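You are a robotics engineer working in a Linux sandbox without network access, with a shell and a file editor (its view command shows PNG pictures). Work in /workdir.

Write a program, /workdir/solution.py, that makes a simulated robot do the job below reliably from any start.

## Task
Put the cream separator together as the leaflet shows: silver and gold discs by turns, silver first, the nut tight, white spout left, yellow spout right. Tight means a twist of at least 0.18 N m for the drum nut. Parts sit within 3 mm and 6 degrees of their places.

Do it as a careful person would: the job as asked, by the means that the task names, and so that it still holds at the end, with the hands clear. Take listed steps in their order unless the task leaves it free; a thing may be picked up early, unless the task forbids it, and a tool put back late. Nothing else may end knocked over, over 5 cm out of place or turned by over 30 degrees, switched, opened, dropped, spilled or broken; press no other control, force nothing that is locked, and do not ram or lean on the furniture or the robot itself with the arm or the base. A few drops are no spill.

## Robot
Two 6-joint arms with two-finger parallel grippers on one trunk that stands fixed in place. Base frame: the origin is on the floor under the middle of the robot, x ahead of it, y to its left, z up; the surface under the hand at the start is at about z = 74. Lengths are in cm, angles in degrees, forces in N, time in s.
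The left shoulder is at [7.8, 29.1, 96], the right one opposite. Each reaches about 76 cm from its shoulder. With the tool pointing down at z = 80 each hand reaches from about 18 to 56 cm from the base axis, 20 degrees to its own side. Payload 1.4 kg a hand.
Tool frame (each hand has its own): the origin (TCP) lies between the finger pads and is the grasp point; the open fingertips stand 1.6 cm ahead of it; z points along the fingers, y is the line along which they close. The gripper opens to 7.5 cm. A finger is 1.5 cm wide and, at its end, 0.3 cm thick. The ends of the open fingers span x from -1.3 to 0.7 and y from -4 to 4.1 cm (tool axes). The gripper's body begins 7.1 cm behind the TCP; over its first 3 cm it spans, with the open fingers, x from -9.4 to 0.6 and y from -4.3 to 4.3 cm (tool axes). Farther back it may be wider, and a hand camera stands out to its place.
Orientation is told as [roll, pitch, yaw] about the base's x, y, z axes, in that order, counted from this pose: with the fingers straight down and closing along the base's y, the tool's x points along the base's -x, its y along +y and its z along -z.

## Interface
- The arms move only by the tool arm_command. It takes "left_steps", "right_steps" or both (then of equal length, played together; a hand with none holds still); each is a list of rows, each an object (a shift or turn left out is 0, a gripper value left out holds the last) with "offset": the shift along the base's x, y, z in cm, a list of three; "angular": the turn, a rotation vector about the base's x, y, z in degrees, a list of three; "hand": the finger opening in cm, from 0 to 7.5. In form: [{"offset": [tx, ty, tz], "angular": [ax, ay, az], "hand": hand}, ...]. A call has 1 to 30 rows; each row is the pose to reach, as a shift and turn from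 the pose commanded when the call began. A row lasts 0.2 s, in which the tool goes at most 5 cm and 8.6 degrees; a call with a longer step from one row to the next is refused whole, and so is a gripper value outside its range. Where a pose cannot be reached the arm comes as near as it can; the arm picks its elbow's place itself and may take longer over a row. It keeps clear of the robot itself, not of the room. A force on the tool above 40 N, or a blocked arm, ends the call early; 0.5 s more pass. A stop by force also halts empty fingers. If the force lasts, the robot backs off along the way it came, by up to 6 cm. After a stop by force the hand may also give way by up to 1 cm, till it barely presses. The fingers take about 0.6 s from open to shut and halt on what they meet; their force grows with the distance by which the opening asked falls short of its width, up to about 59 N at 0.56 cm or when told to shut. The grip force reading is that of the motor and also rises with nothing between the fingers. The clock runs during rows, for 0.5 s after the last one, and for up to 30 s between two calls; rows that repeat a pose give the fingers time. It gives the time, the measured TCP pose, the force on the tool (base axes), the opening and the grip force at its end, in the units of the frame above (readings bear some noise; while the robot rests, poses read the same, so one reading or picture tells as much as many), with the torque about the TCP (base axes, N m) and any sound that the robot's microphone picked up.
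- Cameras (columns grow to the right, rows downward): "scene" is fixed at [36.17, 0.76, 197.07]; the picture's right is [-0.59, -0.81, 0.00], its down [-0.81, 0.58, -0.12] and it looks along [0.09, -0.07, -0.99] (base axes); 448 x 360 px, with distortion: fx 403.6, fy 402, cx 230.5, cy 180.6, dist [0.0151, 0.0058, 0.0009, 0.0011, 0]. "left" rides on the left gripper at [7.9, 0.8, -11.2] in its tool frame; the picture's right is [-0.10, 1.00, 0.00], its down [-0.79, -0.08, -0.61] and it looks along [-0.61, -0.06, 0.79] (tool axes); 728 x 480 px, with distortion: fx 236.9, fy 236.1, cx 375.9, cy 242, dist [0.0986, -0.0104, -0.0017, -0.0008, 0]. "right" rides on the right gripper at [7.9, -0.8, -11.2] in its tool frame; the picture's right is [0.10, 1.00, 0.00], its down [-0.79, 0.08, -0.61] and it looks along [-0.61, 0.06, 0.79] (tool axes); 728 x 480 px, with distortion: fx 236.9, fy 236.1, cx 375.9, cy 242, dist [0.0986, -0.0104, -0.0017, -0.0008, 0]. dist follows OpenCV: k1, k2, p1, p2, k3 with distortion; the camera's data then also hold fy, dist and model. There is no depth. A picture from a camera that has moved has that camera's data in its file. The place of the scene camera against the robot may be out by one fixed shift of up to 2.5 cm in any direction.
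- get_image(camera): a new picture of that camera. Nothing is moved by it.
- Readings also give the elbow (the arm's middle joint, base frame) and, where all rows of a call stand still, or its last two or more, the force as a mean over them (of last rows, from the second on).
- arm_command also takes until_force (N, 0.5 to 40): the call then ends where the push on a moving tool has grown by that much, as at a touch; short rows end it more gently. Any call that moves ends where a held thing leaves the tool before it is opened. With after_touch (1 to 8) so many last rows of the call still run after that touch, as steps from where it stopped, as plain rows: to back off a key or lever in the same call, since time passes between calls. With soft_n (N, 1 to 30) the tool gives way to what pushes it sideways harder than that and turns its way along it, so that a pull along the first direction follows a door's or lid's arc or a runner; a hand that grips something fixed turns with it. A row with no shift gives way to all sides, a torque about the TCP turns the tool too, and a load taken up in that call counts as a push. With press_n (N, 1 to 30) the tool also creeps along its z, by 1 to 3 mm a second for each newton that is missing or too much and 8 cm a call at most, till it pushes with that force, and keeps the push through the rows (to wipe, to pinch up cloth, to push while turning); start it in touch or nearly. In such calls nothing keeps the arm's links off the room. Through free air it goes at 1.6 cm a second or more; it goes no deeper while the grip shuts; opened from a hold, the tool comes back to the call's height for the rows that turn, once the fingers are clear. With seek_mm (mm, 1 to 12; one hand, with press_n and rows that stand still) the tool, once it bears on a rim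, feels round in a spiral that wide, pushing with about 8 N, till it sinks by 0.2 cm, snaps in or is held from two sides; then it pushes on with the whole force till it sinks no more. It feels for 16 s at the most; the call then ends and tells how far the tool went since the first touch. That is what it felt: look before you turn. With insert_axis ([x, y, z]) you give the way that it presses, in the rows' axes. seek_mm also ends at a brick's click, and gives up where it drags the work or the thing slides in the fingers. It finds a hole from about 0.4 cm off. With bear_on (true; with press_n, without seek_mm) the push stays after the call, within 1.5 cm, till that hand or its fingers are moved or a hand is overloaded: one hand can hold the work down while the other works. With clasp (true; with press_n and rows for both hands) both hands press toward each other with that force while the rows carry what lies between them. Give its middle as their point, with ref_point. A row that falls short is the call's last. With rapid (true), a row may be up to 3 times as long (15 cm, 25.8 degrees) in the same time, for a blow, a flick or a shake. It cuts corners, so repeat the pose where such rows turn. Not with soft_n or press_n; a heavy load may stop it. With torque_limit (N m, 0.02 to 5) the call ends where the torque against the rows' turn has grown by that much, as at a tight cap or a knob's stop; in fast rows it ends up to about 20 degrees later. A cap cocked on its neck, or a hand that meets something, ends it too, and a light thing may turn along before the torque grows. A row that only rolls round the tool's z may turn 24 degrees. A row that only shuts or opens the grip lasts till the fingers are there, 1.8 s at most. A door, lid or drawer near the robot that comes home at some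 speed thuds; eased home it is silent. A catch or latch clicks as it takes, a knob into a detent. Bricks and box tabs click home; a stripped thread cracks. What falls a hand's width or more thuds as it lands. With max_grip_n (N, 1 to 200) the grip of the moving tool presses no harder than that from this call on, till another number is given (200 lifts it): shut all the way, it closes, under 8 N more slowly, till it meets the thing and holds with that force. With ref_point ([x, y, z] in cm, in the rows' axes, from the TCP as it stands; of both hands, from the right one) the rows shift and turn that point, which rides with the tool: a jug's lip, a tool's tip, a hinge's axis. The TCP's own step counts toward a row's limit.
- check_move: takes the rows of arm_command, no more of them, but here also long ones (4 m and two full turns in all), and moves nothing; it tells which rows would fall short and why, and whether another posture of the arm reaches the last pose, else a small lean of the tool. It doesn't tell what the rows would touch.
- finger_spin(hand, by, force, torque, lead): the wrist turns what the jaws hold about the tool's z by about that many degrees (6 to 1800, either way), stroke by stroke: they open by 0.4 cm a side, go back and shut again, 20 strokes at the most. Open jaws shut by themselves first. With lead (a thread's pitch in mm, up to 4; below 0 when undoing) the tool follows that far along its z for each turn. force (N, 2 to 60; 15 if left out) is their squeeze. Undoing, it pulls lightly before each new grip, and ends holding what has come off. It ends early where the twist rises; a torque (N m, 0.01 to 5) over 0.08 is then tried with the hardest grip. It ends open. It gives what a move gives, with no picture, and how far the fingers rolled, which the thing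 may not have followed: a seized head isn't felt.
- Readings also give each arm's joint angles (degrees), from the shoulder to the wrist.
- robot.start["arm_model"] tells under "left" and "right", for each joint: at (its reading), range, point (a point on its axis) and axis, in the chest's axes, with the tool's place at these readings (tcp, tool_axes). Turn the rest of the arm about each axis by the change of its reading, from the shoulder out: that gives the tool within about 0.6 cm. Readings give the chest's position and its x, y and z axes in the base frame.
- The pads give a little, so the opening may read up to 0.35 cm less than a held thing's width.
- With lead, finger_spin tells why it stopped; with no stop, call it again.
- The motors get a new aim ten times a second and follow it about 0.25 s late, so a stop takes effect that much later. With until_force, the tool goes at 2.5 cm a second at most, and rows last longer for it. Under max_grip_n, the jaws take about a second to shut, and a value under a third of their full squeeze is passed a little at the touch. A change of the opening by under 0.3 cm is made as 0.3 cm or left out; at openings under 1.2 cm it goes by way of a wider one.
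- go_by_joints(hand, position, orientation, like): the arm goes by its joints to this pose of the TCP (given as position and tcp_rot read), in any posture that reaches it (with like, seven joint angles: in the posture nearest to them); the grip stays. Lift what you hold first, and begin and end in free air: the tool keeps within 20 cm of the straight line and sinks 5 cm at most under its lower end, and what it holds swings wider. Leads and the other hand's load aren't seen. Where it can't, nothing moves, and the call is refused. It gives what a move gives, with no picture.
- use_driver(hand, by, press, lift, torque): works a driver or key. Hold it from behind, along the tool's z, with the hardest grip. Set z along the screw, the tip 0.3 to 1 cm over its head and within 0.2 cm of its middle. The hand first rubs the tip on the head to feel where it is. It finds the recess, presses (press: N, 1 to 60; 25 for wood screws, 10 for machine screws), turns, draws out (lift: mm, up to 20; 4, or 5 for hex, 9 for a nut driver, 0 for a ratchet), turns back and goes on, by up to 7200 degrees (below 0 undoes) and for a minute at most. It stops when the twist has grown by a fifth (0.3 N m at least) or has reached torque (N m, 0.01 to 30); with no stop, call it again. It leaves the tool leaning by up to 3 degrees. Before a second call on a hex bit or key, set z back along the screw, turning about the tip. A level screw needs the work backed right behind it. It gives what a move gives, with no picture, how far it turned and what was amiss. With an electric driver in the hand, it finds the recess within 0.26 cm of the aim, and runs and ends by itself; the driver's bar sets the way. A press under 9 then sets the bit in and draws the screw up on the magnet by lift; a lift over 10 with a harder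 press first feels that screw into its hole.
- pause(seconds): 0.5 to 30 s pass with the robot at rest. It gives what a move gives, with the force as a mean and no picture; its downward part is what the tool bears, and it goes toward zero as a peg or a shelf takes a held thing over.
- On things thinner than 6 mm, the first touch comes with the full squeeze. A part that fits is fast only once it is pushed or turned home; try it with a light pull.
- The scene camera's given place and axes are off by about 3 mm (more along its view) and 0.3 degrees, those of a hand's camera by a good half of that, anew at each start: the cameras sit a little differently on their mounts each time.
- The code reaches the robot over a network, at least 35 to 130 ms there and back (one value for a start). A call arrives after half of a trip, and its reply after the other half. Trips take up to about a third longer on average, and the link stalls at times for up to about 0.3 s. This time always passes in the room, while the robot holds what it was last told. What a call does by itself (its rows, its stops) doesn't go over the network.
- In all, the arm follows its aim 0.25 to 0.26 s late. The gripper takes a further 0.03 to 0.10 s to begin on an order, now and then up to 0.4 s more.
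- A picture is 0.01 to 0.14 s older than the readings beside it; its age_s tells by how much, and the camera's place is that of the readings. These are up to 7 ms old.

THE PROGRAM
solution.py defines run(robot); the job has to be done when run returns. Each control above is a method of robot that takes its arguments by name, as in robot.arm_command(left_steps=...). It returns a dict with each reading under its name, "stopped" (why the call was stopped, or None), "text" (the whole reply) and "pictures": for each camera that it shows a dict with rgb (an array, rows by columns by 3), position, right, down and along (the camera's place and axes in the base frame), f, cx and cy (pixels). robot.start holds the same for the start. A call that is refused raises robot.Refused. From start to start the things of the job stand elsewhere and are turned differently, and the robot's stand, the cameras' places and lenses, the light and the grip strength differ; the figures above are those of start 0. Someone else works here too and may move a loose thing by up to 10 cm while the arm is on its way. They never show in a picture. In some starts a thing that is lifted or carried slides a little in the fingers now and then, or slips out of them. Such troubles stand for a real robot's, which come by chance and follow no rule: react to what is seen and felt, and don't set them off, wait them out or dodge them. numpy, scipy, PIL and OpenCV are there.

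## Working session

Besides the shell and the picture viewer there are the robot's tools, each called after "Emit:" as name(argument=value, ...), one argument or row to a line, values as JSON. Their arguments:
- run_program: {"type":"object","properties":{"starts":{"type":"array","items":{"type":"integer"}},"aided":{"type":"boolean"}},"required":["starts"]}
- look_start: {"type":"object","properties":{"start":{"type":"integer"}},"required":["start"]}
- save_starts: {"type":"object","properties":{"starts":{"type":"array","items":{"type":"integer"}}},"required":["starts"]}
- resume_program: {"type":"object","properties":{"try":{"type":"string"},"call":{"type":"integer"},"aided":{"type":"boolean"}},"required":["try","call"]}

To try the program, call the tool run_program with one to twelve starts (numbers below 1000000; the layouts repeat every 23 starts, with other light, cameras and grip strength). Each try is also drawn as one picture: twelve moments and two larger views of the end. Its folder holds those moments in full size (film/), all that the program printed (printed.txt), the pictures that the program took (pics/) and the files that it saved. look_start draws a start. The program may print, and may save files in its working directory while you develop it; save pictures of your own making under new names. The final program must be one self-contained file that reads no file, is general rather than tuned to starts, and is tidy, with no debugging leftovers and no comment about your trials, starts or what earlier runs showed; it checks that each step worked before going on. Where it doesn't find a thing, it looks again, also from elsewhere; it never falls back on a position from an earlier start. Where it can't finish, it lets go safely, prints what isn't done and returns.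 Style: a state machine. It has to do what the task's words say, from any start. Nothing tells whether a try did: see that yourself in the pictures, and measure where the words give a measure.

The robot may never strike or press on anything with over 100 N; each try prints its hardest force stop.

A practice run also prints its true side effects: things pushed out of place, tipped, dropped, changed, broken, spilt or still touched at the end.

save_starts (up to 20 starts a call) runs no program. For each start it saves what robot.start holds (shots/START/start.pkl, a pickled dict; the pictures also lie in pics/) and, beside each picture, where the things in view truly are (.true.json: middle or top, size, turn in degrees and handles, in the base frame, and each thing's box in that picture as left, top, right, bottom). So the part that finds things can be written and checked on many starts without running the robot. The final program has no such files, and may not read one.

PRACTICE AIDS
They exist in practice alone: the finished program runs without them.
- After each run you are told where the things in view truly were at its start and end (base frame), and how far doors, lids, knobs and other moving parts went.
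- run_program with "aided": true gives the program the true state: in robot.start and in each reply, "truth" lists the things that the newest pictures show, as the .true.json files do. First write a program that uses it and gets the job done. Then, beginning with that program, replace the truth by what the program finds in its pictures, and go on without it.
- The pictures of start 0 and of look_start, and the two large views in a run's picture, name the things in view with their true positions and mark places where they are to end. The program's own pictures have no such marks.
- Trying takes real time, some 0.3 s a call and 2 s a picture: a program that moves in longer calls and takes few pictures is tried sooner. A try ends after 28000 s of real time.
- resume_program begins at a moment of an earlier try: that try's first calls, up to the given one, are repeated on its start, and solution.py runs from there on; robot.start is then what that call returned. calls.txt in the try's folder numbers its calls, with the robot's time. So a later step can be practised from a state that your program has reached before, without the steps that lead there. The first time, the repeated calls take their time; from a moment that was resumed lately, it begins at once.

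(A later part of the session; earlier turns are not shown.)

```bash
cd /workdir; ls; wc -l src/*; cat src/60_job*
```

```text
__pycache__
dev
old
pics
runs
shots
solution.py
src
start0
tmp
   115 src/00_head.py
   404 src/10_vision.py
   114 src/20_parts.py
   272 src/30_arm.py
   373 src/40_survey.py
   292 src/50_plan.py
   856 src/60_job.py
  2426 total


# ---------------------------------------------------------------- the job

# Where each hand first looks from: the TCP, and the tool's lean, its swing from straight outward and its roll.
SURVEY = {
    "left": [((32, -6, 93), 5, 0, 60), ((42, -1, 93), 10, 30, 60), ((56, 9, 94), 35, 0, 30), ((45, 11, 93), 5, -10, 90),
             ((50, 30, 93), 0, 20, 70), ((56, 36, 94), 25, 15, 0), ((45, 29, 93), 0, 0, 50), ((32, 18, 93), 5, 10, 20),
             ((34, 29, 93), 0, 30, -20), ((42, 30, 93), -5, 30, -50), ((52, -5, 94), 25, 10, -120), ((51, 11, 93), 5, 0, -110),
             ((52, 42, 93), 10, 20, -120), ((47, 37, 93), -5, -40, -70)],
    "right": [((34, -50, 94), 0, 10, 20), ((35, -43, 95), 5, 30, -10), ((52, -50, 94), 20, -30, -40), ((57, -28, 94), 15, 0, -100),
              ((55, -39, 94), 10, -40, -70), ((55, -31, 94), 5, 0, -110), ((51, -21, 93), 0, -30, -80), ((55, -49, 95), 35, -20, 100),
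              ((57, -58, 96), 30, 0, 110), ((50, -60, 94), 15, 20, 90), ((54, -39, 93), 5, 20, 90), ((49, -15, 93), 10, 10, 40)],
}
PATIENCE = 8        # how many troubles one step may bring before the job is given up


def aside(kind):
    """The step of setting a part down on a free place. A disc is let go before the fingertips under it touch."""
    return Step(kind, 0, LIFT, drop=0.9 * (PINCHES[kind].tip < 0))


def spout_rooms(bodies, margin):
    """The spaces that a hand had better keep out of, round the spouts of some bodies."""
    return [(Shape(POINT, rods=[(a, b, r + margin, 0)]), pose) for shape, pose in bodies for a, b, r, _ in shape.rods]


def proud(shape, pose, seat):
    """How far the highest side of a part's base stands over its seat."""
    return pose.p[2] - seat + min(shape.radius, 5.5) * np.hypot(*pose.axis[:2])


class Job:
    """The state machine. Each state is a method that returns the next one."""

    def __init__(self, robot):
        self.robot = robot
        self.arms = self.left, self.right = Arm(robot, "left"), Arm(robot, "right")
        self.arm = None             # the arm that is out; the other one is parked
        self.loose = []             # the parts on the table
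        self.stack = []             # the stand and the parts on it
        self.holders = []           # the pegs that the parts came on
        self.spots = []             # flat places where parts have stood
        self.lost = []              # parts that are no longer where they were
        self.floor = None           # where the stand can be
        self.strokes = 0            # how often the stand was pulled
        self.plan = None            # the arm, the part and the grip of the next pick
        self.step = None            # where the part is to go, over ...
        self.axis = None            # ... this pose of the stand or of a spot,
        self.turn = 0               # ... turned by so much
        self.misses = 0             # how often the part in the hand has missed its seat
        self.trim = np.zeros(3)     # how far beside the axis the hand aims
        self.twists = []            # the wrist's torque after each stroke in which the nut turned freely
        self.tight = False
        self.troubles = Counter()   # by the height of the stack
        self.state = self.survey

    def run(self):
        while self.state:
            try:
                self.state = self.state()
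            except (Trouble, self.robot.Refused) as trouble:
                print(f"{self.state.__name__}: {trouble}")
                self.troubles[len(self.stack)] += 1
                self.state = self.recover if self.troubles[len(self.stack)] < PATIENCE + 6 else self.report

    # ---- getting about

    @property
    def stand(self):
        return self.stack[0]

    def things(self, *without):
        return [t for t in self.loose + self.stack if t not in without]

    def bodies(self, *without):
        return [t.body for t in self.things(*without)] + self.holders

    def travel(self, arm, goal, hold=2):
        """Takes an arm to some readings; the other one makes room first."""
        if goal is None:
            raise NoWay(f"the {arm.hand} arm can't reach its goal")
        if self.arm not in (arm, None):
            self.park(self.arm)
        self.arm = arm
        if arm.adrift:
            arm.take_up()
        height = TALLEST + 3 if self.lost or not self.stack else 0
        stopped = arm.follow(plan_way(arm, goal, self.bodies(), height), 2.2 if arm.load else 3.0, hold=hold)
        if stopped:
            raise Trouble(f"the {arm.hand} arm was stopped on its way: {stopped}")

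    def park(self, arm):
        self.arm = arm
        self.travel(arm, arm.joints(Pose((28, 44 * arm.side, 103), tool_axes(32 * arm.side, 10))), 0)
        self.arm = None

    def withdraw(self, arm):
        """Draws the open fingers back from what they held, the clearest way that the arm can go."""
        tool, bodies, options = arm.pose, self.bodies(), []
        inward = -level(arm.outward(tool.p))
        for way in (-tool.axis, UP, unit(UP + inward), unit(UP + 2 * inward)):
            goals = [arm.solve(tool.shifted(far * way), 2.5) for far in (1.5, 3, 5)]
            if all(q is not None for q in goals):
                options.append((min(0.2, *(gap(arm.balls(q), bodies) for q in goals)) - 0.01 * len(options), way))
        if options:
            arm.move(tool.shifted(5 * max(options, key=lambda option: option[0])[1]), 1.2, hold=2)

    # ---- looking

    def view_of(self, arm, thing, **how):
        """A picture of a thing from a good place."""
        points, hiders = thing.pose(thing.shape.landmarks), self.bodies(thing) if thing in self.loose else ()
        self.travel(arm, plan_vantage(arm, points, self.bodies(), 13 + 1.3 * thing.shape.extent, hiders=hiders, **how), 3)
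        return arm.look()

    def overview(self, arm):
        """Pictures of an arm's side of the table, from other places after each trouble."""
        count = sum(self.troubles.values())
        for place, tilt, swing, roll in SURVEY[arm.hand]:
            place = place + min(count, 1) * (3 * level(140 * count) + UP)
            goal = arm.solve(Pose(place, tool_axes(arm.outward(place) + swing, tilt + 5 * (count % 3), roll)))
            if goal is not None and gap(arm.balls(goal), self.bodies()) > 3:
                with suppress(NoWay):
                    self.travel(arm, goal, 3)
                    yield arm.look()

    def nearest_arm(self, thing):
        return min(self.arms, key=lambda arm: np.linalg.norm(thing.pose.p - arm.points[0]))

    def relocate(self, thing, pose):
        """Notes a thing's new pose; the stand takes along what is on it."""
        change = pose * thing.pose.inverse()
        for part in self.stack if thing is self.stand else [thing]:
            part.pose = change * part.pose

    def measure(self, arm, thing, doubt, reach):
        """Measures a thing's place and turn anew from two sides. Returns whether it showed."""
        fits = []
        for swing in (-35, 35):
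            with suppress(NoWay):
                fit = refit(self.view_of(arm, thing, swing=swing, rise=35), thing, self.things(), doubt, reach)
                fits += [fit] if fit else []
        if fits:
            seen = Thing(thing.kind, fuse(fits))
            if thing.shape.lines:
                find_turn([(fit.view, Pose(fit.pose.p, seen.pose.R)) for fit in fits], seen, self.things(thing))
                seen.pose = fuse([Fit(fit.view, [(thing.shape, Pose())], Pose(fit.pose.p, seen.pose.R), spread(0.3, 0.2, 0.3, 3),
                                      fit.hiders, True) for fit in fits])
            self.relocate(thing, seen.pose)
        return bool(fits)

    def lose(self, thing, why):
        """Notes that a thing has to be looked for."""
        self.loose = [t for t in self.loose if t is not thing]
        self.stack = [t for t in self.stack if t is not thing or t.kind == "stand"]
        self.lost += [thing] * (thing not in self.lost)
        return Trouble(f"the {thing.kind} {why}")

    def sight_load(self, view):
        """Measures how the part sits in the hand."""
        arm, thing = view.arm, view.arm.load
        thing.pose = arm.pose * arm.hold
        pose = arm.holds() and held_pose(view, thing, self.stack)
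        if not pose:
            raise Trouble(f"the {thing.kind} doesn't show in the hand")
        note('  in hand', (arm.pose.inverse() * pose).p - arm.hold.p, np.degrees(turn_vector((arm.pose.inverse() * pose).R @ arm.hold.R.T)), 'o %.2f' % arm.opening, level=1)
        thing.pose, arm.hold = pose, arm.pose.inverse() * pose

    def sight_stack(self, view, kinds, hiders=(), reach=0.0):
        """Where the stand is by the look of some parts of the stack, or None. The stack's parts are shifted there."""
        back = self.stand.pose.inverse()
        seen = [t for t in self.stack if t.kind in kinds]
        hiders = [t.body for t in self.stack if t not in seen] + list(hiders)
        guesses = [self.stand.pose]
        for thing in seen if reach else ():
            others = hiders + [t.body for t in seen if t is not thing]
            guesses.append(self.stand.pose.shifted(align(view, *thing.body, reach, 0.5, others)[0].p - thing.pose.p))
        fit = max((Fit(view, [(t.shape, back * t.pose) for t in seen], guess, spread(0.5, 0.2, 0.3), hiders) for guess in guesses),
                  key=lambda f: f.match)
        note('  stack', fit.pose.p - self.stand.pose.p, 'lean %.1f m %.2f w %.0f' % (angle_between(UP, fit.pose.axis), fit.match, fit.weight), np.sqrt(np.diag(fit.doubt))[:3], level=1)
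        if fit.match < 0.4:
            return None
        middle = seen[-1].pose(seen[-1].shape.middle)
        for thing in self.stack:
            thing.pose = thing.pose.shifted(((fit.pose * back)(middle) - middle) * [1, 1, 0])
        return fit.pose

    def sight_top(self, view, step):
        """The pose of the stack's newest part from the stand, or None if a picture doesn't show it, or not its spout."""
        thing, doubt = self.stack[-1], spread(0.1, 0.4, 2, 4)
        axis = self.sight_stack(view, step.bases) or self.stand.pose
        guess, hiders = axis * self.stand.pose.inverse() * thing.pose, [t.body for t in self.stack[:-1]]
        fit = best_fit(view, thing.shape, turned_about(thing.shape, guess) + leaning(thing.shape, guess), doubt, hiders)
        if fit.match < 0.6:
            askew = best_fit(view, thing.shape, [guess], spread(0.5, 0.8, 8, 4), hiders, WIDE_BLURS)
            fit = askew if askew.match > fit.match + 0.08 else fit
        if thing.shape.rods:
            swung = Thing(thing.kind, fit.pose)
            if find_turn([(view, fit.pose)], swung, self.stack[:-1]) < 10:
                return None
            if abs(wrap(swung.pose.yaw - fit.pose.yaw)) > 4:
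                fit = best_fit(view, thing.shape, [swung.pose], doubt, hiders)
        note('  top m %.2f w %.0f' % (fit.match, fit.weight), level=1)
        return axis.inverse() * fit.pose if fit.match > 0.45 else None

    # ---- states: finding the parts

    def survey(self):
        """Looks over the table, finds the parts and calibrates the arms on them."""
        views = []
        self.park(self.right)
        for arm in self.arms:
            if arm.opening < 7.3:
                arm.grip(7.5)
            views += self.overview(arm)
            arm.find_fingers([view for view in views if view.arm is arm])
        things = work_out(self.arms, views)
        self.stack = [t for t in things if t.kind == "stand"]
        self.loose = [t for t in things if t.kind != "stand"]
        if not self.stack:
            self.loose = []
            raise Trouble("the stand wasn't found")
        self.holders = [(HOLDERS[t.kind], Pose([*t.pose.p[:2], REST[t.kind]])) for t in self.loose if t.kind in HOLDERS]
        self.spots = [t.home for t in things if t.home and t.shape.radius > 2.8]
        self.floor = Floor(views, self.stand)
        note('found', len(things), [(t.kind, t.pose.p.round(1).tolist(), round(angle_between(UP, t.pose.axis))) for t in things], level=1)
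        return self.choose

    def search(self):
        """Looks for a part that is missing: round where it last was, then all over the table."""
        thing, views = self.lost[0], []
        known = self.loose if thing is self.stand else self.things()
        nearby = [(middle - 16, middle + 16) for middle in thing.pose.p[:2]]

        def likelihood(guess):
            return confirm(views, guess, known) - 0.03 * guess.upturned

        for pictures, area in ((self.views_round(thing), nearby), (itertools.chain(*map(self.overview, self.arms)), WORK_AREA)):
            views += pictures
            finds = [t for ways in (standing, lying, on_its_head) for t in find(views, thing.kind, known, ways(thing.kind), area)]
            if views and area is nearby and max(map(likelihood, finds), default=0) < CLEAR:
                finds += [t for box in self.landings(thing) for t in find_askew(views, thing.kind, known, *box)]
            found = max(finds, key=likelihood, default=None)
            if found and confirm(views, found, known) > SHOWN:
                note('refound', found.kind, found.pose.p, found.pose.axis, 'from', thing.pose.p, 'm %.2f' % likelihood(found))
                return self.regain(thing, found.pose)
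        self.lost.append(self.lost.pop(0))
        raise Trouble(f"the {thing.kind} wasn't found")

    def landings(self, thing):
        """Where a part may have come down, as boxes with the most that it may lean there: on the table and, if near, on the stack."""
        if thing is self.stand:
            return []
        low, high = STEPS[0].seat, max(t.pose.p[2] + t.shape.height for t in self.stack) - TABLE
        on_table = np.r_[thing.pose.p[:2], TABLE + 1.6], (9, 9, 1.6), 180 if thing.kind in HEADS else 120
        on_stack = self.stand.pose(UP * (low + high) / 2), (4, 4, (high - low) / 2), 105
        return [on_table] + [on_stack] * self.over_stand(thing, 9 + thing.shape.radius)

    def over_stand(self, thing, reach=5.5):
        return bool(np.hypot(*(thing.pose.p - self.stand.pose.p)[:2]) < reach)

    def views_round(self, thing):
        """Pictures of the places round where a thing last was."""
        if thing.pose.p.any():
            arm, sights = self.nearest_arm(thing), []
            for way in range(0, 360, 90):
                middle = thing.pose.p + 6 * level(way + 30 * sum(self.troubles.values()))
                sights.append(([(*(middle + 8 * level(a))[:2], TRAY) for a in range(0, 360, 30)], 25, (-40, 40)[way // 180], 60))
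            for middle, (_, _, half), _ in self.landings(thing)[1:]:
                points = [middle + 5 * level(a) + z * UP for a in range(0, 360, 60) for z in (2 - half, half + thing.shape.height)]
< truncated lines 291-576 >
...p)
        return self.start_thread if self.step.twist else self.lower

    def descend(self, height, end, stride):
        """Lowers the part between two heights till it bears on something. Returns the height that it got to."""
        arm, reached = self.arm, height
        for height in np.linspace(height, end, int(np.ceil((height - end) / stride)) + 1)[1:]:
            arm.move(self.tool_for(height), 0.5)
            reached = (self.axis.inverse() * arm.pose * arm.hold * self.step.posture.inverse()).p[2]
            note('  low %.2f' % height, (self.axis.inverse() * arm.pose)(arm.hold.p), arm.force, level=1)
            if arm.force[2] > 6 - WEIGHTS.get(self.step.kind, 0) / 2 or reached - height > 0.8:
                break
        return reached

    def lower(self):
        """Lowers the part onto its seat, and makes sure that it hasn't caught on the way."""
        step = self.step
        height, near = step.entry + HOVER, step.seat + (step.drop or 1.5)
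        if step.drop or step.bases and height > near + 2:
            height = self.descend(height, near, 1.2)
            if height > near + 0.6:
                return self.missed
            if step.drop:
                return self.let_go
            self.aim(near)
        reached = self.descend(height, step.seat + (SLACK if step.play else -0.7), 0.45)
        note('  felt %.2f' % (reached - step.seat), level=1)
        if not step.bases and reached > 2.2:
            self.spots = [spot for spot in self.spots if spot is not self.axis]
            raise Trouble(f"something is in the way of the {step.kind}")
        return self.centre if step.bases else self.let_go

    def centre(self):
        """Looks whether the part is down; one with play is first brought to the middle of its seat."""
        arm, step = self.arm, self.step
        middle = -SPRING * WEIGHTS.get(step.kind, 0) * level(arm.outward(self.axis.p) - self.axis.yaw)
        self.trim = self.trim + middle
        for tries_left in reversed(range(4 if step.play else 1)):
            seen = self.sight().shifted(-middle)
            high, lean = proud(arm.load.shape, seen, step.seat), angle_between(UP, seen.axis)
            note('lowered', step.kind, seen.p - UP * step.seat, 'proud %.2f lean %.1f' % (high, lean), arm.force, level=1)
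            if not tries_left or high > 1 or high < 0.35 and np.hypot(*seen.p[:2]) < 0.12 and lean < 1.5:
                break
            if tries_left < 3:
                self.trim -= 0.7 * seen.p * [1, 1, 0]
            arm.move(self.tool_for(step.seat + SLACK), 0.5, hold=1)
        return self.let_go if high < 0.45 and lean < 3 + 3 * (not step.play) else self.missed

    def missed(self):
        """Raises a part that has caught on a rim, to try again."""
        note('MISSED', self.step.kind, self.misses)
        self.misses += 1
        self.lift(self.arm)
        return self.line_up

    def start_thread(self):
        """Feels the nut onto the spindle and gives it its first twist."""
        arm, step = self.arm, self.step
        arm.move(self.tool_for(step.entry + 0.2), 0.5)
        sunk = arm.seek()
        felt = (self.axis.inverse() * arm.pose)(arm.hold.p)
        note('  seek', sunk, felt, level=1)
        if not (0.3 < sunk < 0.9 and felt[2] < step.seat + 0.35 or felt[2] < step.seat + 0.05):
            return self.missed
        self.turn -= step.twist
        self.trim = felt * [1, 1, 0]
        arm.move(self.tool_for(felt[2] - 0.1), 1.0)
        return self.let_go

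    def let_go(self):
        """Opens the fingers and draws the hand back."""
        arm, thing, step = self.arm, self.arm.load, self.step
        arm.follow([arm.q])
        thing.pose = (self.stand.pose if step.bases else self.axis) * Pose(UP * step.seat, spin(self.turn)) * step.posture
        arm.load = None
        (self.stack if step.bases else self.loose).append(thing)
        arm.grip(min(PINCHES[thing.kind].width + 1.2, 7.5))
        self.withdraw(arm)
        return self.check if step.bases else self.check_aside

    def check_aside(self):
        """Measures a part that was put aside; it may have rolled or settled."""
        thing = self.loose[-1]
        thing.failures = []
        if self.step.drop > LIFT or not self.measure(self.arm, thing, spread(0.5, 0.3, 3, 3), 1.0):
            raise self.lose(thing, "has come to rest elsewhere")
        return self.choose

    def check(self):
        """Looks whether the part sits where it belongs, from up to three places; if it doesn't, it is taken again."""
        arm, thing, step = self.arm, self.stack[-1], self.step
        good, bad = [], []
        for swing in (None, -30, 30):
            with suppress(NoWay):
                if seen := self.sight_top(arm.look() if swing is None else self.view_of(arm, thing, swing=swing), step):
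                    off = 0 if step.turn is None else wrap(seen.yaw - step.turn, thing.shape.period)
                    note('placed', thing.kind, seen.p - UP * step.seat, 'lean %.1f off %.1f' % (angle_between(UP, seen.axis), off), level=1)
                    upright = np.hypot(*seen.axis[:2]) * max(thing.shape.height, 5) < 0.42
                    sits = upright and proud(thing.shape, seen, step.seat) < 0.4 and np.hypot(*seen.p[:2]) < 0.45
                    (good if sits and abs(off) < (3 if step.turn else 12) else bad).append(seen)
            if len(good) >= step.looks:
                break
        if len(good) >= step.looks or good and not bad:
            shift = np.mean([seen.p for seen in good], 0) * [0.8, 0.8, 0] * step.play
            thing.pose = self.stand.pose * Pose(shift + UP * step.seat, spin(good[-1].yaw))
            return self.gauge if thing.kind in RINGS[2:] else self.choose
        if not bad:
            raise self.lose(thing, "doesn't show on the stack")
        thing.pose = self.stand.pose * bad[-1]
        self.loose.append(self.stack.pop())
        raise Trouble(f"the {thing.kind} doesn't sit right")

    def gauge(self):
        """Measures from two sides how far the rings are beside the stand's axis; the top one is taken again if that is too far."""
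        rings, sights = [t for t in self.stack if t.kind in RINGS], []
        points = np.array([t.pose(5.8 * level(a) + 4 * UP) for t in [self.stand] + rings for a in range(0, 360, 60)])
        for swing in (0, -45, 45):
            with suppress(NoWay):
                self.travel(self.arm, plan_vantage(self.arm, points, self.bodies(), 21, swing, 20), 3)
                view = self.arm.look()
                axis = self.sight_stack(view, ("stand",) + RINGS, reach=1.0)
                sights += [(view, axis)] * bool(axis)
        for ring, shift in zip(rings, ring_shifts(sights, self.stand, rings) if sights else ()):
            ring.pose = ring.pose.shifted(self.stand.pose.R @ shift)
        note('gauged', len(sights), *[self.stand.pose.inverse()(t.pose.p)[:2] for t in rings], level=1)
        if np.hypot(*self.stand.pose.inverse()(rings[-1].pose.p)[:2]) < 0.21 + 0.03 * self.troubles[len(self.stack) - 1]:
            return self.choose
        self.loose.append(self.stack.pop())
        raise Trouble(f"the {rings[-1].kind} sits beside the axis")

    # ---- states: screwing the nut down

    def nut_tool(self, azimuth, over=0.0):
        """The tool's pose for a grip on the nut."""
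        _, tilt, _ = self.plan
        return self.axis * Pose(UP * (self.nut_height + over)) * grip_pose(PINCHES["nut"], azimuth, tilt, 1)

    @property
    def nut_height(self):
        return self.stack[-1].pose.p[2] - self.stand.pose.p[2]

    def sight_nut(self, reach=0.0):
        """Measures where the spindle is, and how far down the nut is on it."""
        view, nut = self.arm.look(), self.stack[-1]
        self.axis = self.sight_stack(view, ("hood",), reach=reach)
        if not self.axis:
            raise self.lose(self.stand, "isn't where it was")
        guess = self.axis * self.stand.pose.inverse() * nut.pose
        fit = Fit(view, [(nut.shape, Pose())], guess, spread(0.04, 0.3, 0.5), [t.body for t in self.stack[:-1]])
        if fit.match > 0.45:
            nut.pose = self.stand.pose * Pose(UP * max(self.axis.inverse()(fit.pose.p)[2], NUT_SEAT))
        note('  nut', self.axis.inverse()(fit.pose.p), fit.match, level=1)

    def reach_nut(self):
        """Brings the open fingers of the hand that can turn it best round the nut."""
        self.axis = self.stand.pose
        self.plan = plan_turning(self.arms, self.axis, self.bodies(self.stack[-1]))
        if not self.plan:
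            raise Trouble("no hand can turn the nut")
        arm, _, azimuths = self.plan
        note('turning', arm.hand, self.plan[1], azimuths[0], azimuths[-1], level=1)
        self.travel(arm, arm.solve(self.nut_tool(azimuths[0], 2.5), 2.5))
        arm.take_up()
        arm.grip(PINCHES["nut"].opening)
        self.sight_nut(0.8)
        arm.settle(self.nut_tool(azimuths[0], 1.6))
        return self.run_down

    def sweep(self, azimuths):
        """Turns the hand about the spindle."""
        tools = [self.nut_tool(azimuth) for azimuth in azimuths]
        stopped = self.arm.follow([q for a, b in zip([self.arm.pose] + tools, tools) for q in self.arm.line(b, a)[-1:]], 4.0, hold=1)
        if stopped:
            raise Trouble(f"the hand was stopped at the nut: {stopped}")

    def grip_nut(self, force):
        arm, _, azimuths = self.plan
        self.sight_nut()
        arm.settle(self.nut_tool(azimuths[0]))
        arm.grip(0, force)
        if abs(arm.opening - PINCHES["nut"].width + 0.05) > 0.3:
            raise Trouble(f"the fingers shut to {arm.opening:.1f} cm on the nut")

    def loose_nut(self):
        """Lets the nut go, and takes the hand back for the next stroke."""
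        arm, _, azimuths = self.plan
        arm.follow([arm.q])
        arm.grip(PINCHES["nut"].opening)
        self.sweep([a for a in azimuths[::-1] if wrap(a - (self.axis.inverse() * arm.pose).yaw + 180) > 0] or azimuths[:1])

    def run_down(self):
        """One stroke with a light grip, which slides on the nut once it bears on the hood."""
        arm, _, azimuths = self.plan
        if len(self.twists) * (azimuths[0] - azimuths[-1]) > 12 * 360:
            raise self.lose(self.stack[-1], "doesn't run down its thread")
        self.grip_nut(22)
        self.sweep(azimuths[1:])
        twist = arm.torque[2]
        note('  stroke', len(self.twists), 'T %.2f h %.2f' % (twist, self.nut_height), arm.force, arm.opening, level=1)
        bears = len(self.twists) > 1 and twist > np.median(self.twists) + 0.12
        self.twists.append(twist)
        self.loose_nut()
        return self.tighten if bears or self.nut_height < NUT_SEAT + 0.03 else self.run_down

    def tighten(self):
        """One stroke in small steps with the hardest grip, till the twist is well over what is asked."""
        arm, _, azimuths = self.plan
        self.grip_nut(200)
        azimuth, twist = azimuths[0], 0.0
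        while azimuth > azimuths[-1] and twist < NUT_TORQUE:
            azimuth -= 2 if twist > 0.1 else 5
            self.sweep([azimuth])
            twist = arm.torque[2] - np.median(self.twists)
            note('  tighten', azimuth, twist, arm.force, arm.opening, level=1)
        self.loose_nut()
        if twist < NUT_TORQUE:
            return self.run_down
        self.sight_nut()
        if self.nut_height > NUT_SEAT + 0.3:
            raise Trouble("the nut is stiff before it is down")
        note('tight', len(self.twists), 'strokes, free %.2f, twist %.2f, h %.2f' % (np.median(self.twists), twist, self.nut_height))
        self.tight = True
        self.withdraw(arm)
        return self.choose

    # ---- states: troubles and the end

    def recover(self):
        """After a trouble: sees to what the hand still holds, or else opens it and gets it clear."""
        arm, count = self.arm, self.troubles[len(self.stack)]
        if arm and arm.holds():
            if count < 3 and self.step.bases and self.misses < 5 and not self.lost:
                return self.try_again
            return self.put_aside if count < PATIENCE + 2 else self.set_down
        if arm and arm.load:
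            arm.load.pose = arm.pose * arm.hold
            self.lost.append(arm.load)
            arm.load = None
        if arm:
            arm.follow([arm.q])
            arm.grip(min(arm.opening + 1.5, 7.5))
            if gap(arm.balls(arm.q), self.bodies()) < 2.5:
                self.withdraw(arm)
        return self.choose

    def try_again(self):
        """Raises the part in the hand well clear, and looks how it is held before it is brought anew."""
        arm = self.arm
        self.lift(arm)
        with suppress(NoWay):
            arm.move(arm.pose.shifted(3 * UP), hold=2)
        self.sight_load(arm.look())
        return self.carry

    def put_aside(self):
        """Takes the part in the hand back to where it was found, or to a free place, to be gripped anew."""
        arm, thing = self.arm, self.arm.load
        self.lift(arm)
        self.step = aside(thing.kind)
        for self.axis in self.places_for(thing):
            if plan_setting(arm, self.step, arm.hold, self.axis, self.bodies()):
                self.misses = 0
                return self.carry
        return self.set_down

    def places_for(self, thing):
        """Where the part in the hand may be put down, the best first."""
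        free = thing.home and not any(t.overlaps(thing.shape, thing.home) for t in self.things())
        return [thing.home] * bool(free) + self.free_spots(thing)

    def set_down(self):
        """Takes the part over a free place at the lean at which it is held, lowers it till it touches, and lets it go."""
        arm, thing = self.arm, self.arm.load
        for spot, swing in itertools.product(self.places_for(thing), (0, -30, 30, -60, 60)):
            tool = arm.pose.turned(spin(arm.outward(spot.p) - arm.outward(arm.pose.p) + swing), arm.pose.p)
            tool = spot * thing.shape.laid(tool.R @ arm.hold.R) * arm.hold.inverse()
            if ease(arm, [tool, tool.shifted((LIFT + 1) * UP)], arm.opening, []):
                with suppress(NoWay):
                    self.travel(arm, arm.solve(tool.shifted((LIFT + 1) * UP)))
                    break
        arm.glide(arm.pose.shifted((TABLE - 0.5 - self.footing(arm)[2]) * UP), 0.5, until_force=7)
        thing.pose, arm.load = arm.pose * arm.hold, None
        self.lost.append(thing)
        return self.recover

    def finish(self):
        """Takes the hands clear."""
        if self.arm:
            self.park(self.arm)
        return self.report

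    def report(self):
        """Says what isn't done."""
        left = [step.kind for step in STEPS[max(len(self.stack) - 1, 0):]] + ["tightening the nut"] * (not self.tight)
        print("Not done: " + ", ".join(left) if left else "The cream separator is put together.")
        return None


def run(robot):
    Job(robot).run()
```

```bash
cd /workdir; sed -n 286,580p src/60_job.py
```

```text
            raise self.lose(thing, "doesn't show from nearby")
        self.step = STEPS[len(self.stack) - 1]
        seat = self.stand.pose(UP * self.step.seat)
        if thing.kind != self.step.kind or np.linalg.norm(thing.pose.p - seat) > 0.6:
            return self.choose
        thing.pose = Pose(seat, turn_onto(thing.pose.axis, UP) @ thing.pose.R)
        self.stack.append(self.loose.pop())
        return self.check

    def choose(self):
        """Decides what comes next, and how the part is to be gripped."""
        if self.troubles[len(self.stack)] >= PATIENCE or len(self.stack) > len(STEPS):
            return self.finish
        if self.lost:
            return self.search
        if not self.stack:
            return self.survey
        if self.floor:
            return self.move_stand
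        if self.stack[-1].kind == "nut" and not self.tight:
            return self.reach_nut
        step = STEPS[len(self.stack) - 1]
        parts = [t for t in self.loose if t.kind == step.kind]
        parts = list(filter(self.over_stand, parts)) or parts
        if not parts:
            self.lost.append(Thing(step.kind, Pose()))
            return self.search
        if any(self.plan_shift(*shut_in) for shut_in in self.shut_in_by(step)):
            return self.pick
        self.step, self.axis = step, self.stand.pose
        margins = spout_rooms([t.body for t in self.stack[1:]], 1.1)
        self.plan = margins and self.plan_pick(parts, step, self.axis, margins) or self.plan_pick(parts, step, self.axis)
        if self.plan or any(self.plan_tip(t) or self.plan_shift(t, step) or self.plan_swing(t, step) for t in parts):
            return self.pick
        raise self.lose(parts[0], "can't be gripped where it was seen")

    def plan_pick(self, parts, step, axis, coming=(), gone=()):
        """The arm, the part and the grip with which to do a step, or None; some bodies may be yet to come, some things gone."""
        def rank(pair):
            """The nearest part comes first, unless one lies askew, for that may lie on another."""
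            return pair[1].pose.axis[2] > 0.95, np.linalg.norm(pair[1].pose.p - pair[0].points[0])

        for arm, thing in sorted(itertools.product(self.arms, parts), key=rank):
            grip = plan_grip(arm, thing, step, axis, self.bodies(thing, *gone) + list(coming))
            if grip:
                return arm, thing, grip
        return None

    def shut_in_by(self, step):
        """The parts that no hand could take well clear of the spouts after a step, each with its step and the bodies to come."""
        for later in STEPS[len(self.stack):] if SHAPES[step.kind].radius > 5 else ():
            coming = [(SHAPES[s.kind], self.stand.pose * Pose(UP * s.seat, spin(s.turn or 0)))
                      for s in STEPS[len(self.stack) - 1:STEPS.index(later)] if s.kind != "float"]
            coming += spout_rooms(coming, 3.5)
            for thing in [t for t in self.loose if t.kind == later.kind and np.linalg.norm(t.pose.p - self.stand.pose.p) < 30]:
                gone = [t for t in self.loose if t.kind in [s.kind for s in STEPS[:STEPS.index(later)]]]
                if not self.plan_pick([thing], later, self.stand.pose, coming, gone):
                    yield thing, later, coming

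    def fits(self, thing, pose):
        """Whether a part would be well clear of the others in some pose."""
        inside = any(t.overlaps(thing.shape, pose) for t in self.things(thing))
        return not inside and gap(placed(thing.shape.balls, pose.shifted(UP)), self.bodies(thing), 0) > 1.0

    def free_spots(self, thing):
        """The flat places where a part could stand; first those that are near and in easy reach."""
        spots = [spot for spot in self.spots if self.fits(thing, spot)]
        shoulder = self.nearest_arm(thing).points[0]
        return sorted(spots, key=lambda spot: np.linalg.norm(spot.p - thing.pose.p) + 2 * max(np.linalg.norm(spot.p - shoulder), 50))

    def plan_shift(self, thing, step, coming=()):
        """Plans to move a part to a spot from which it can be taken for its step. Returns whether there is one."""
        for spot in self.free_spots(thing) if thing.kind not in HOLDERS else ():
            if self.plan_pick([Thing(thing.kind, spot)], step, self.stand.pose, coming, [thing]):
                self.step, self.axis = aside(thing.kind), spot
                self.plan = self.plan_pick([thing], self.step, spot)
                if self.plan:
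                    return True
        return False

    def plan_roll(self, thing, angle, drop, spots):
        """Plans to turn a part that stands on its head by some angle, and to let it go over a spot. Returns whether it can be."""
        for spot, arm, swing in itertools.product(spots, self.arms, (0, -30, 30, -60, 60)):
            posture = thing.shape.laid(turn(np.radians(angle) * level(arm.outward(thing.pose.p) + swing + 90)) @ thing.pose.R)
            self.step, self.axis = Step(thing.kind, 0, max(LIFT, drop), drop=drop, tilt=180, posture=posture), spot
            self.plan = self.plan_pick([thing], self.step._replace(drop=0.9 * drop), spot)
            if self.plan:
                return True
        return False

    def plan_tip(self, thing):
        """Plans to turn a part that stands on its head onto its side, or so far that it tips upright when it is let go.

        Where the hand has no room for that, the part is first moved to a free spot. Returns whether either can be done."""
        spots = self.free_spots(thing)[:3] if thing.upturned and thing.kind in HEADS else ()

        def tips(part):
            return spots and any(self.plan_roll(part, HEADS[part.kind], drop, spots) for drop in ((0,) if part.kind in SIDES else (4.2, 4.7, 5.5)))

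        moved = thing.shape.laid(turn(np.pi * level(0)))
        return tips(thing) or any(tips(Thing(thing.kind, spot * moved)) and self.plan_roll(thing, 2, 0, [spot]) for spot in spots)

    def plan_swing(self, thing, step):
        """Plans to lay a toppled part down the other way round, so that it can be righted. Returns whether that can be done."""
        posture = thing.shape.laid(thing.pose.R)
        for spot, way in itertools.product(self.free_spots(thing) if thing.toppled else (), (180, 150, -150, 120, -120, 105, -105, 90, -90)):
            angle = self.nearest_arm(Thing(thing.kind, spot)).outward(spot.p) + way - heading(posture.axis)
            laid = Thing(thing.kind, spot * Pose(R=spin(angle)) * posture)
            self.step, self.axis = aside(thing.kind)._replace(turn=angle, tilt=180, posture=posture), spot
            self.plan = self.fits(thing, laid.pose) and self.plan_pick([thing], self.step, spot)
            onward = (step, self.stand.pose) if thing.kind in HOLDERS else (aside(thing.kind), spot)
            if self.plan and self.plan_pick([laid], *onward, gone=[thing]):
                return True
        return False

    # ---- states: bringing the stand within reach

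    def move_stand(self):
        """Pulls the stand by its rim toward the place that both hands reach, with the crank at the back."""
        stand, pinch, stroke = self.stand, PINCHES["stand"], None
        stand.pose = Pose(stand.pose.p, spin(stand.pose.yaw))
        self.strokes += 1
        there = np.linalg.norm(stand.pose.p[:2] - self.floor.goal) < 1.2 + 0.2 * self.strokes
        if not (there and abs(stand.pose.yaw) < 2 + 0.1 * self.strokes) and self.strokes < 16:
            self.floor.chart(self.bodies(stand))
            stroke = plan_stroke(self.arms, self.floor, stand, self.bodies(stand))
        if not stroke:
            note('stand at', stand.pose.p, stand.pose.yaw, 'goal', self.floor.goal, 'strokes', self.strokes - 1)
            self.floor = None
            return self.choose
        arm, grip, poses = stroke
        note('stroke', arm.hand, stand.pose.p, stand.pose.yaw, '->', poses[-1].p, poses[-1].yaw, 'tilt', angle_between(-UP, grip.axis), level=1)
        self.reach_for(arm, stand, grip)
        arm.grip(0, pinch.force)
        self.drag(arm, poses)
        arm.grip(pinch.opening)
        self.withdraw(arm)
        if not self.measure(arm, stand, spread(1.5, 0.2, 0.5), 3.0):
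            raise self.lose(stand, "isn't where it was pulled to")
        note('stand', stand.pose.p, stand.pose.yaw, level=1)
        return self.move_stand

    def drag(self, arm, poses):
        """Draws the pinched stand through some poses. The pull grows with the lag; it lifts a little and holds the stand upright."""
        hold, pull, lift = poses[0].inverse() * arm.pose, np.zeros(3), 6.0
        swing = wrap(poses[-1].yaw - poses[0].yaw)
        stride = int(np.clip(1.2 / np.linalg.norm((poses[1] * hold).p - (poses[0] * hold).p), 1, 4))
        tools = [pose * hold for pose in poses[::stride]]
        tools[-1] = poses[-1] * Pose(R=spin(np.sign(swing) * max(3.5 - abs(swing) / 12, 0))) * hold
        for i in range(1, len(tools) + 3):
            last = min(i, len(tools) - 1)
            force = pull + 8 * unit(tools[last].p - tools[last - 1].p)
            if arm.follow(arm.line(tools[last])[-1:], 1.0, np.r_[force + lift * UP, cross(-3 * UP, force)]):
                break
            miss = (tools[last].p - arm.pose.p) * [1, 1, 0]
            note('  miss', tools[last].p - arm.pose.p, np.degrees(turn_vector(tools[last].R @ arm.pose.R.T)), 'F', arm.force, force, lift, arm.opening, level=1)
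            moved = arm.pose * hold.inverse()
            upright = Pose(poses[0].p, spin(moved.yaw))
            self.stand.pose = upright.shifted((arm.pose.p - (upright * hold).p + 6 * (UP - moved.axis)) * [1, 1, 0])
            if i >= len(tools) - 1 and np.linalg.norm(miss) < 0.5:
                break
            pull += 3 * miss
            pull *= min(1, 13 / (np.linalg.norm(pull) + 1e-6))
            lift = np.clip(lift + 0.5 * (arm.force[2] + 5), 0, 20)
        arm.glide(self.stand.pose * hold, 0.6)
        note('by hand', self.stand.pose.p, self.stand.pose.yaw, level=1)

    # ---- states: moving a part

    def reach_for(self, arm, thing, grip):
        """Brings the open fingers round a thing, looking at it on the way."""
        self.travel(arm, arm.solve(backed(thing.pose * grip, BACK_OFF), 2.5))
        arm.take_up()
        arm.grip(thing.pinch.opening)
        for back, reach in ((2.8, 1.2), (0, 0)):
            fit = refit(arm.look(), thing, self.things(), spread(0.6, 0.15, 1.5, 2), reach, True)
            if not fit:
                raise self.lose(thing, "isn't where it was")
            note('  seen', thing.kind, fit.pose.p - thing.pose.p, 'm %.2f' % fit.match, 'lean %.1f' % angle_between(fit.pose.axis, UP), level=1)
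            thing.pose = fit.pose
            if back:
                arm.settle(backed(thing.pose * grip, back), 0.15)
        for _ in range(2):
            stopped = arm.glide(thing.pose * grip, 0.3, until_force=12)
            miss = arm.pose.p - (thing.pose * grip).p
            note('  at grip', miss, stopped, level=1)
            if stopped or abs(miss @ arm.pose.R[:, 1]) < 0.15 and np.linalg.norm(miss) < 0.3:
                break
        if stopped or np.linalg.norm(miss) > 0.5:
            raise Trouble(f"the fingers didn't get round the {thing.kind}")
        if thing.lies_flat:
            arm.glide(arm.pose.shifted(-1.2 * UP), 0.2, until_force=5)

    def pick(self):
        """Takes the part and lifts it."""
        arm, thing, grip = self.plan
        note('pick', thing.kind, arm.hand, thing.pose.p, 'tilt', angle_between(-UP, grip.axis), '' if self.step.bases else 'ASIDE', level=1)
        pinch = thing.pinch
        thing.failures.append((thing.pose * grip).R)
        self.reach_for(arm, thing, grip)
        hold = arm.pose.inverse() * thing.pose
        arm.grip(0, pinch.force)
        note('  width', arm.opening, level=1)
        if arm.squeeze < 4 or not max(pinch.width - 0.45, 0.1) < arm.opening < pinch.width + (0.9 if pinch.offset else 0.25):
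            raise Trouble(f"the fingers shut to {arm.opening:.1f} cm on the {thing.kind}")
        self.loose.remove(thing)
        arm.load, arm.hold, self.misses = thing, hold.shifted([0, grip.inverse().p[1] - hold.p[1], 0]), 0
        self.lift(arm)
        self.sight_load(arm.look())
        return self.carry

    def lift(self, arm):
        """Raises the part straight up, clear of the pegs or of the stack."""
        place = self.stand.pose.inverse()(self.footing(arm))
        clear = STEPS[len(self.stack) - 1].entry + HOVER if np.hypot(*place[:2]) < 4 else LIFT + max(REST[arm.load.kind], TRAY) - TABLE
        if place[2] < clear:
            arm.move(arm.pose.shifted((clear - place[2]) * UP), 0.7)
            arm.move(arm.pose.shifted(0.3 * UP), hold=2)

    @staticmethod
    def footing(arm):
        """The point under the middle of the part in the hand that is level with its lowest point."""
        pose = arm.pose * arm.hold
        return pose.p - arm.load.shape.laid(pose.R).p

    def tool_for(self, height):
        """The tool's pose that holds the part on the axis at some height."""
        return self.axis * Pose(self.trim + UP * height, spin(self.turn)) * self.step.posture * self.arm.hold.inverse()

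    def carry(self):
        """Brings the part over its place."""
        arm, step = self.arm, self.step
        if step.bases:
            self.axis = self.stand.pose
        setting = plan_setting(arm, step, arm.hold, self.axis, self.bodies())
        if not setting:
            raise Trouble(f"the {step.kind} can't be set down as it is held")
        self.turn, self.trim = setting[1], np.zeros(3)
        self.travel(arm, arm.solve(self.tool_for(step.entry + HOVER), 2.5))
        arm.take_up()
        return self.line_up

    def sight(self, reach=0.0):
        """The pose of the part in the hand from the stack's axis, by one picture."""
        view = self.arm.look()
        self.sight_load(view)
        hiders = [self.arm.load.body]
        axis = self.sight_stack(view, self.step.bases, hiders, reach) or self.sight_stack(view, self.step.bases, hiders, 3.0)
        if not axis:
            raise self.lose(self.stand, "isn't where it was")
        self.axis = axis
        return axis.inverse() * self.arm.load.pose

    def aim(self, height, reach=0.0):
        """Corrects the hand until the part is seen on the stack's axis."""
        for attempt in range(4):
            seen = self.sight(0.0 if attempt else reach)
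            note('  lined', seen.p - UP * height, 'lean', angle_between(UP, seen.axis), level=1)
            self.arm.settle(self.tool_for(height), point=self.arm.hold.p)
            if np.hypot(*seen.p[:2]) < 0.3 and angle_between(UP, seen.axis) < 2.5:
                return

    def line_up(self):
        """Lines the part up over the stack; after misses, a little to one side."""
        if self.misses > 4:
            raise Trouble(f"the {self.step.kind} doesn't go onto its seat")
        self.trim = 0.08 * max(self.misses, 2) * (self.misses > (0 if self.step.twist else 1)) * level(140 * self.misses)
        if self.step.bases:
            self.aim(self.step.entry + HOVER, 0.7)
        else:
            self.sight_load(self.arm.look())
            self.arm.settle(self.tool_for(self.step.entry + HOVER), point=self.arm.hold.p)
        return self.start_thread if self.step.twist else self.lower

    def descend(self, height, end, stride):
        """Lowers the part between two heights till it bears on something. Returns the height that it got to."""
        arm, reached = self.arm, height
        for height in np.linspace(height, end, int(np.ceil((height - end) / stride)) + 1)[1:]:
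            arm.move(self.tool_for(height), 0.5)
            reached = (self.axis.inverse() * arm.pose * arm.hold * self.step.posture.inverse()).p[2]
            note('  low %.2f' % height, (self.axis.inverse() * arm.pose)(arm.hold.p), arm.force, level=1)
            if arm.force[2] > 6 - WEIGHTS.get(self.step.kind, 0) / 2 or reached - height > 0.8:
                break
        return reached

    def lower(self):
        """Lowers the part onto its seat, and makes sure that it hasn't caught on the way."""
        step = self.step
        height, near = step.entry + HOVER, step.seat + (step.drop or 1.5)
        if step.drop or step.bases and height > near + 2:
            height = self.descend(height, near, 1.2)
            if height > near + 0.6:
                return self.missed
            if step.drop:
                return self.let_go
```

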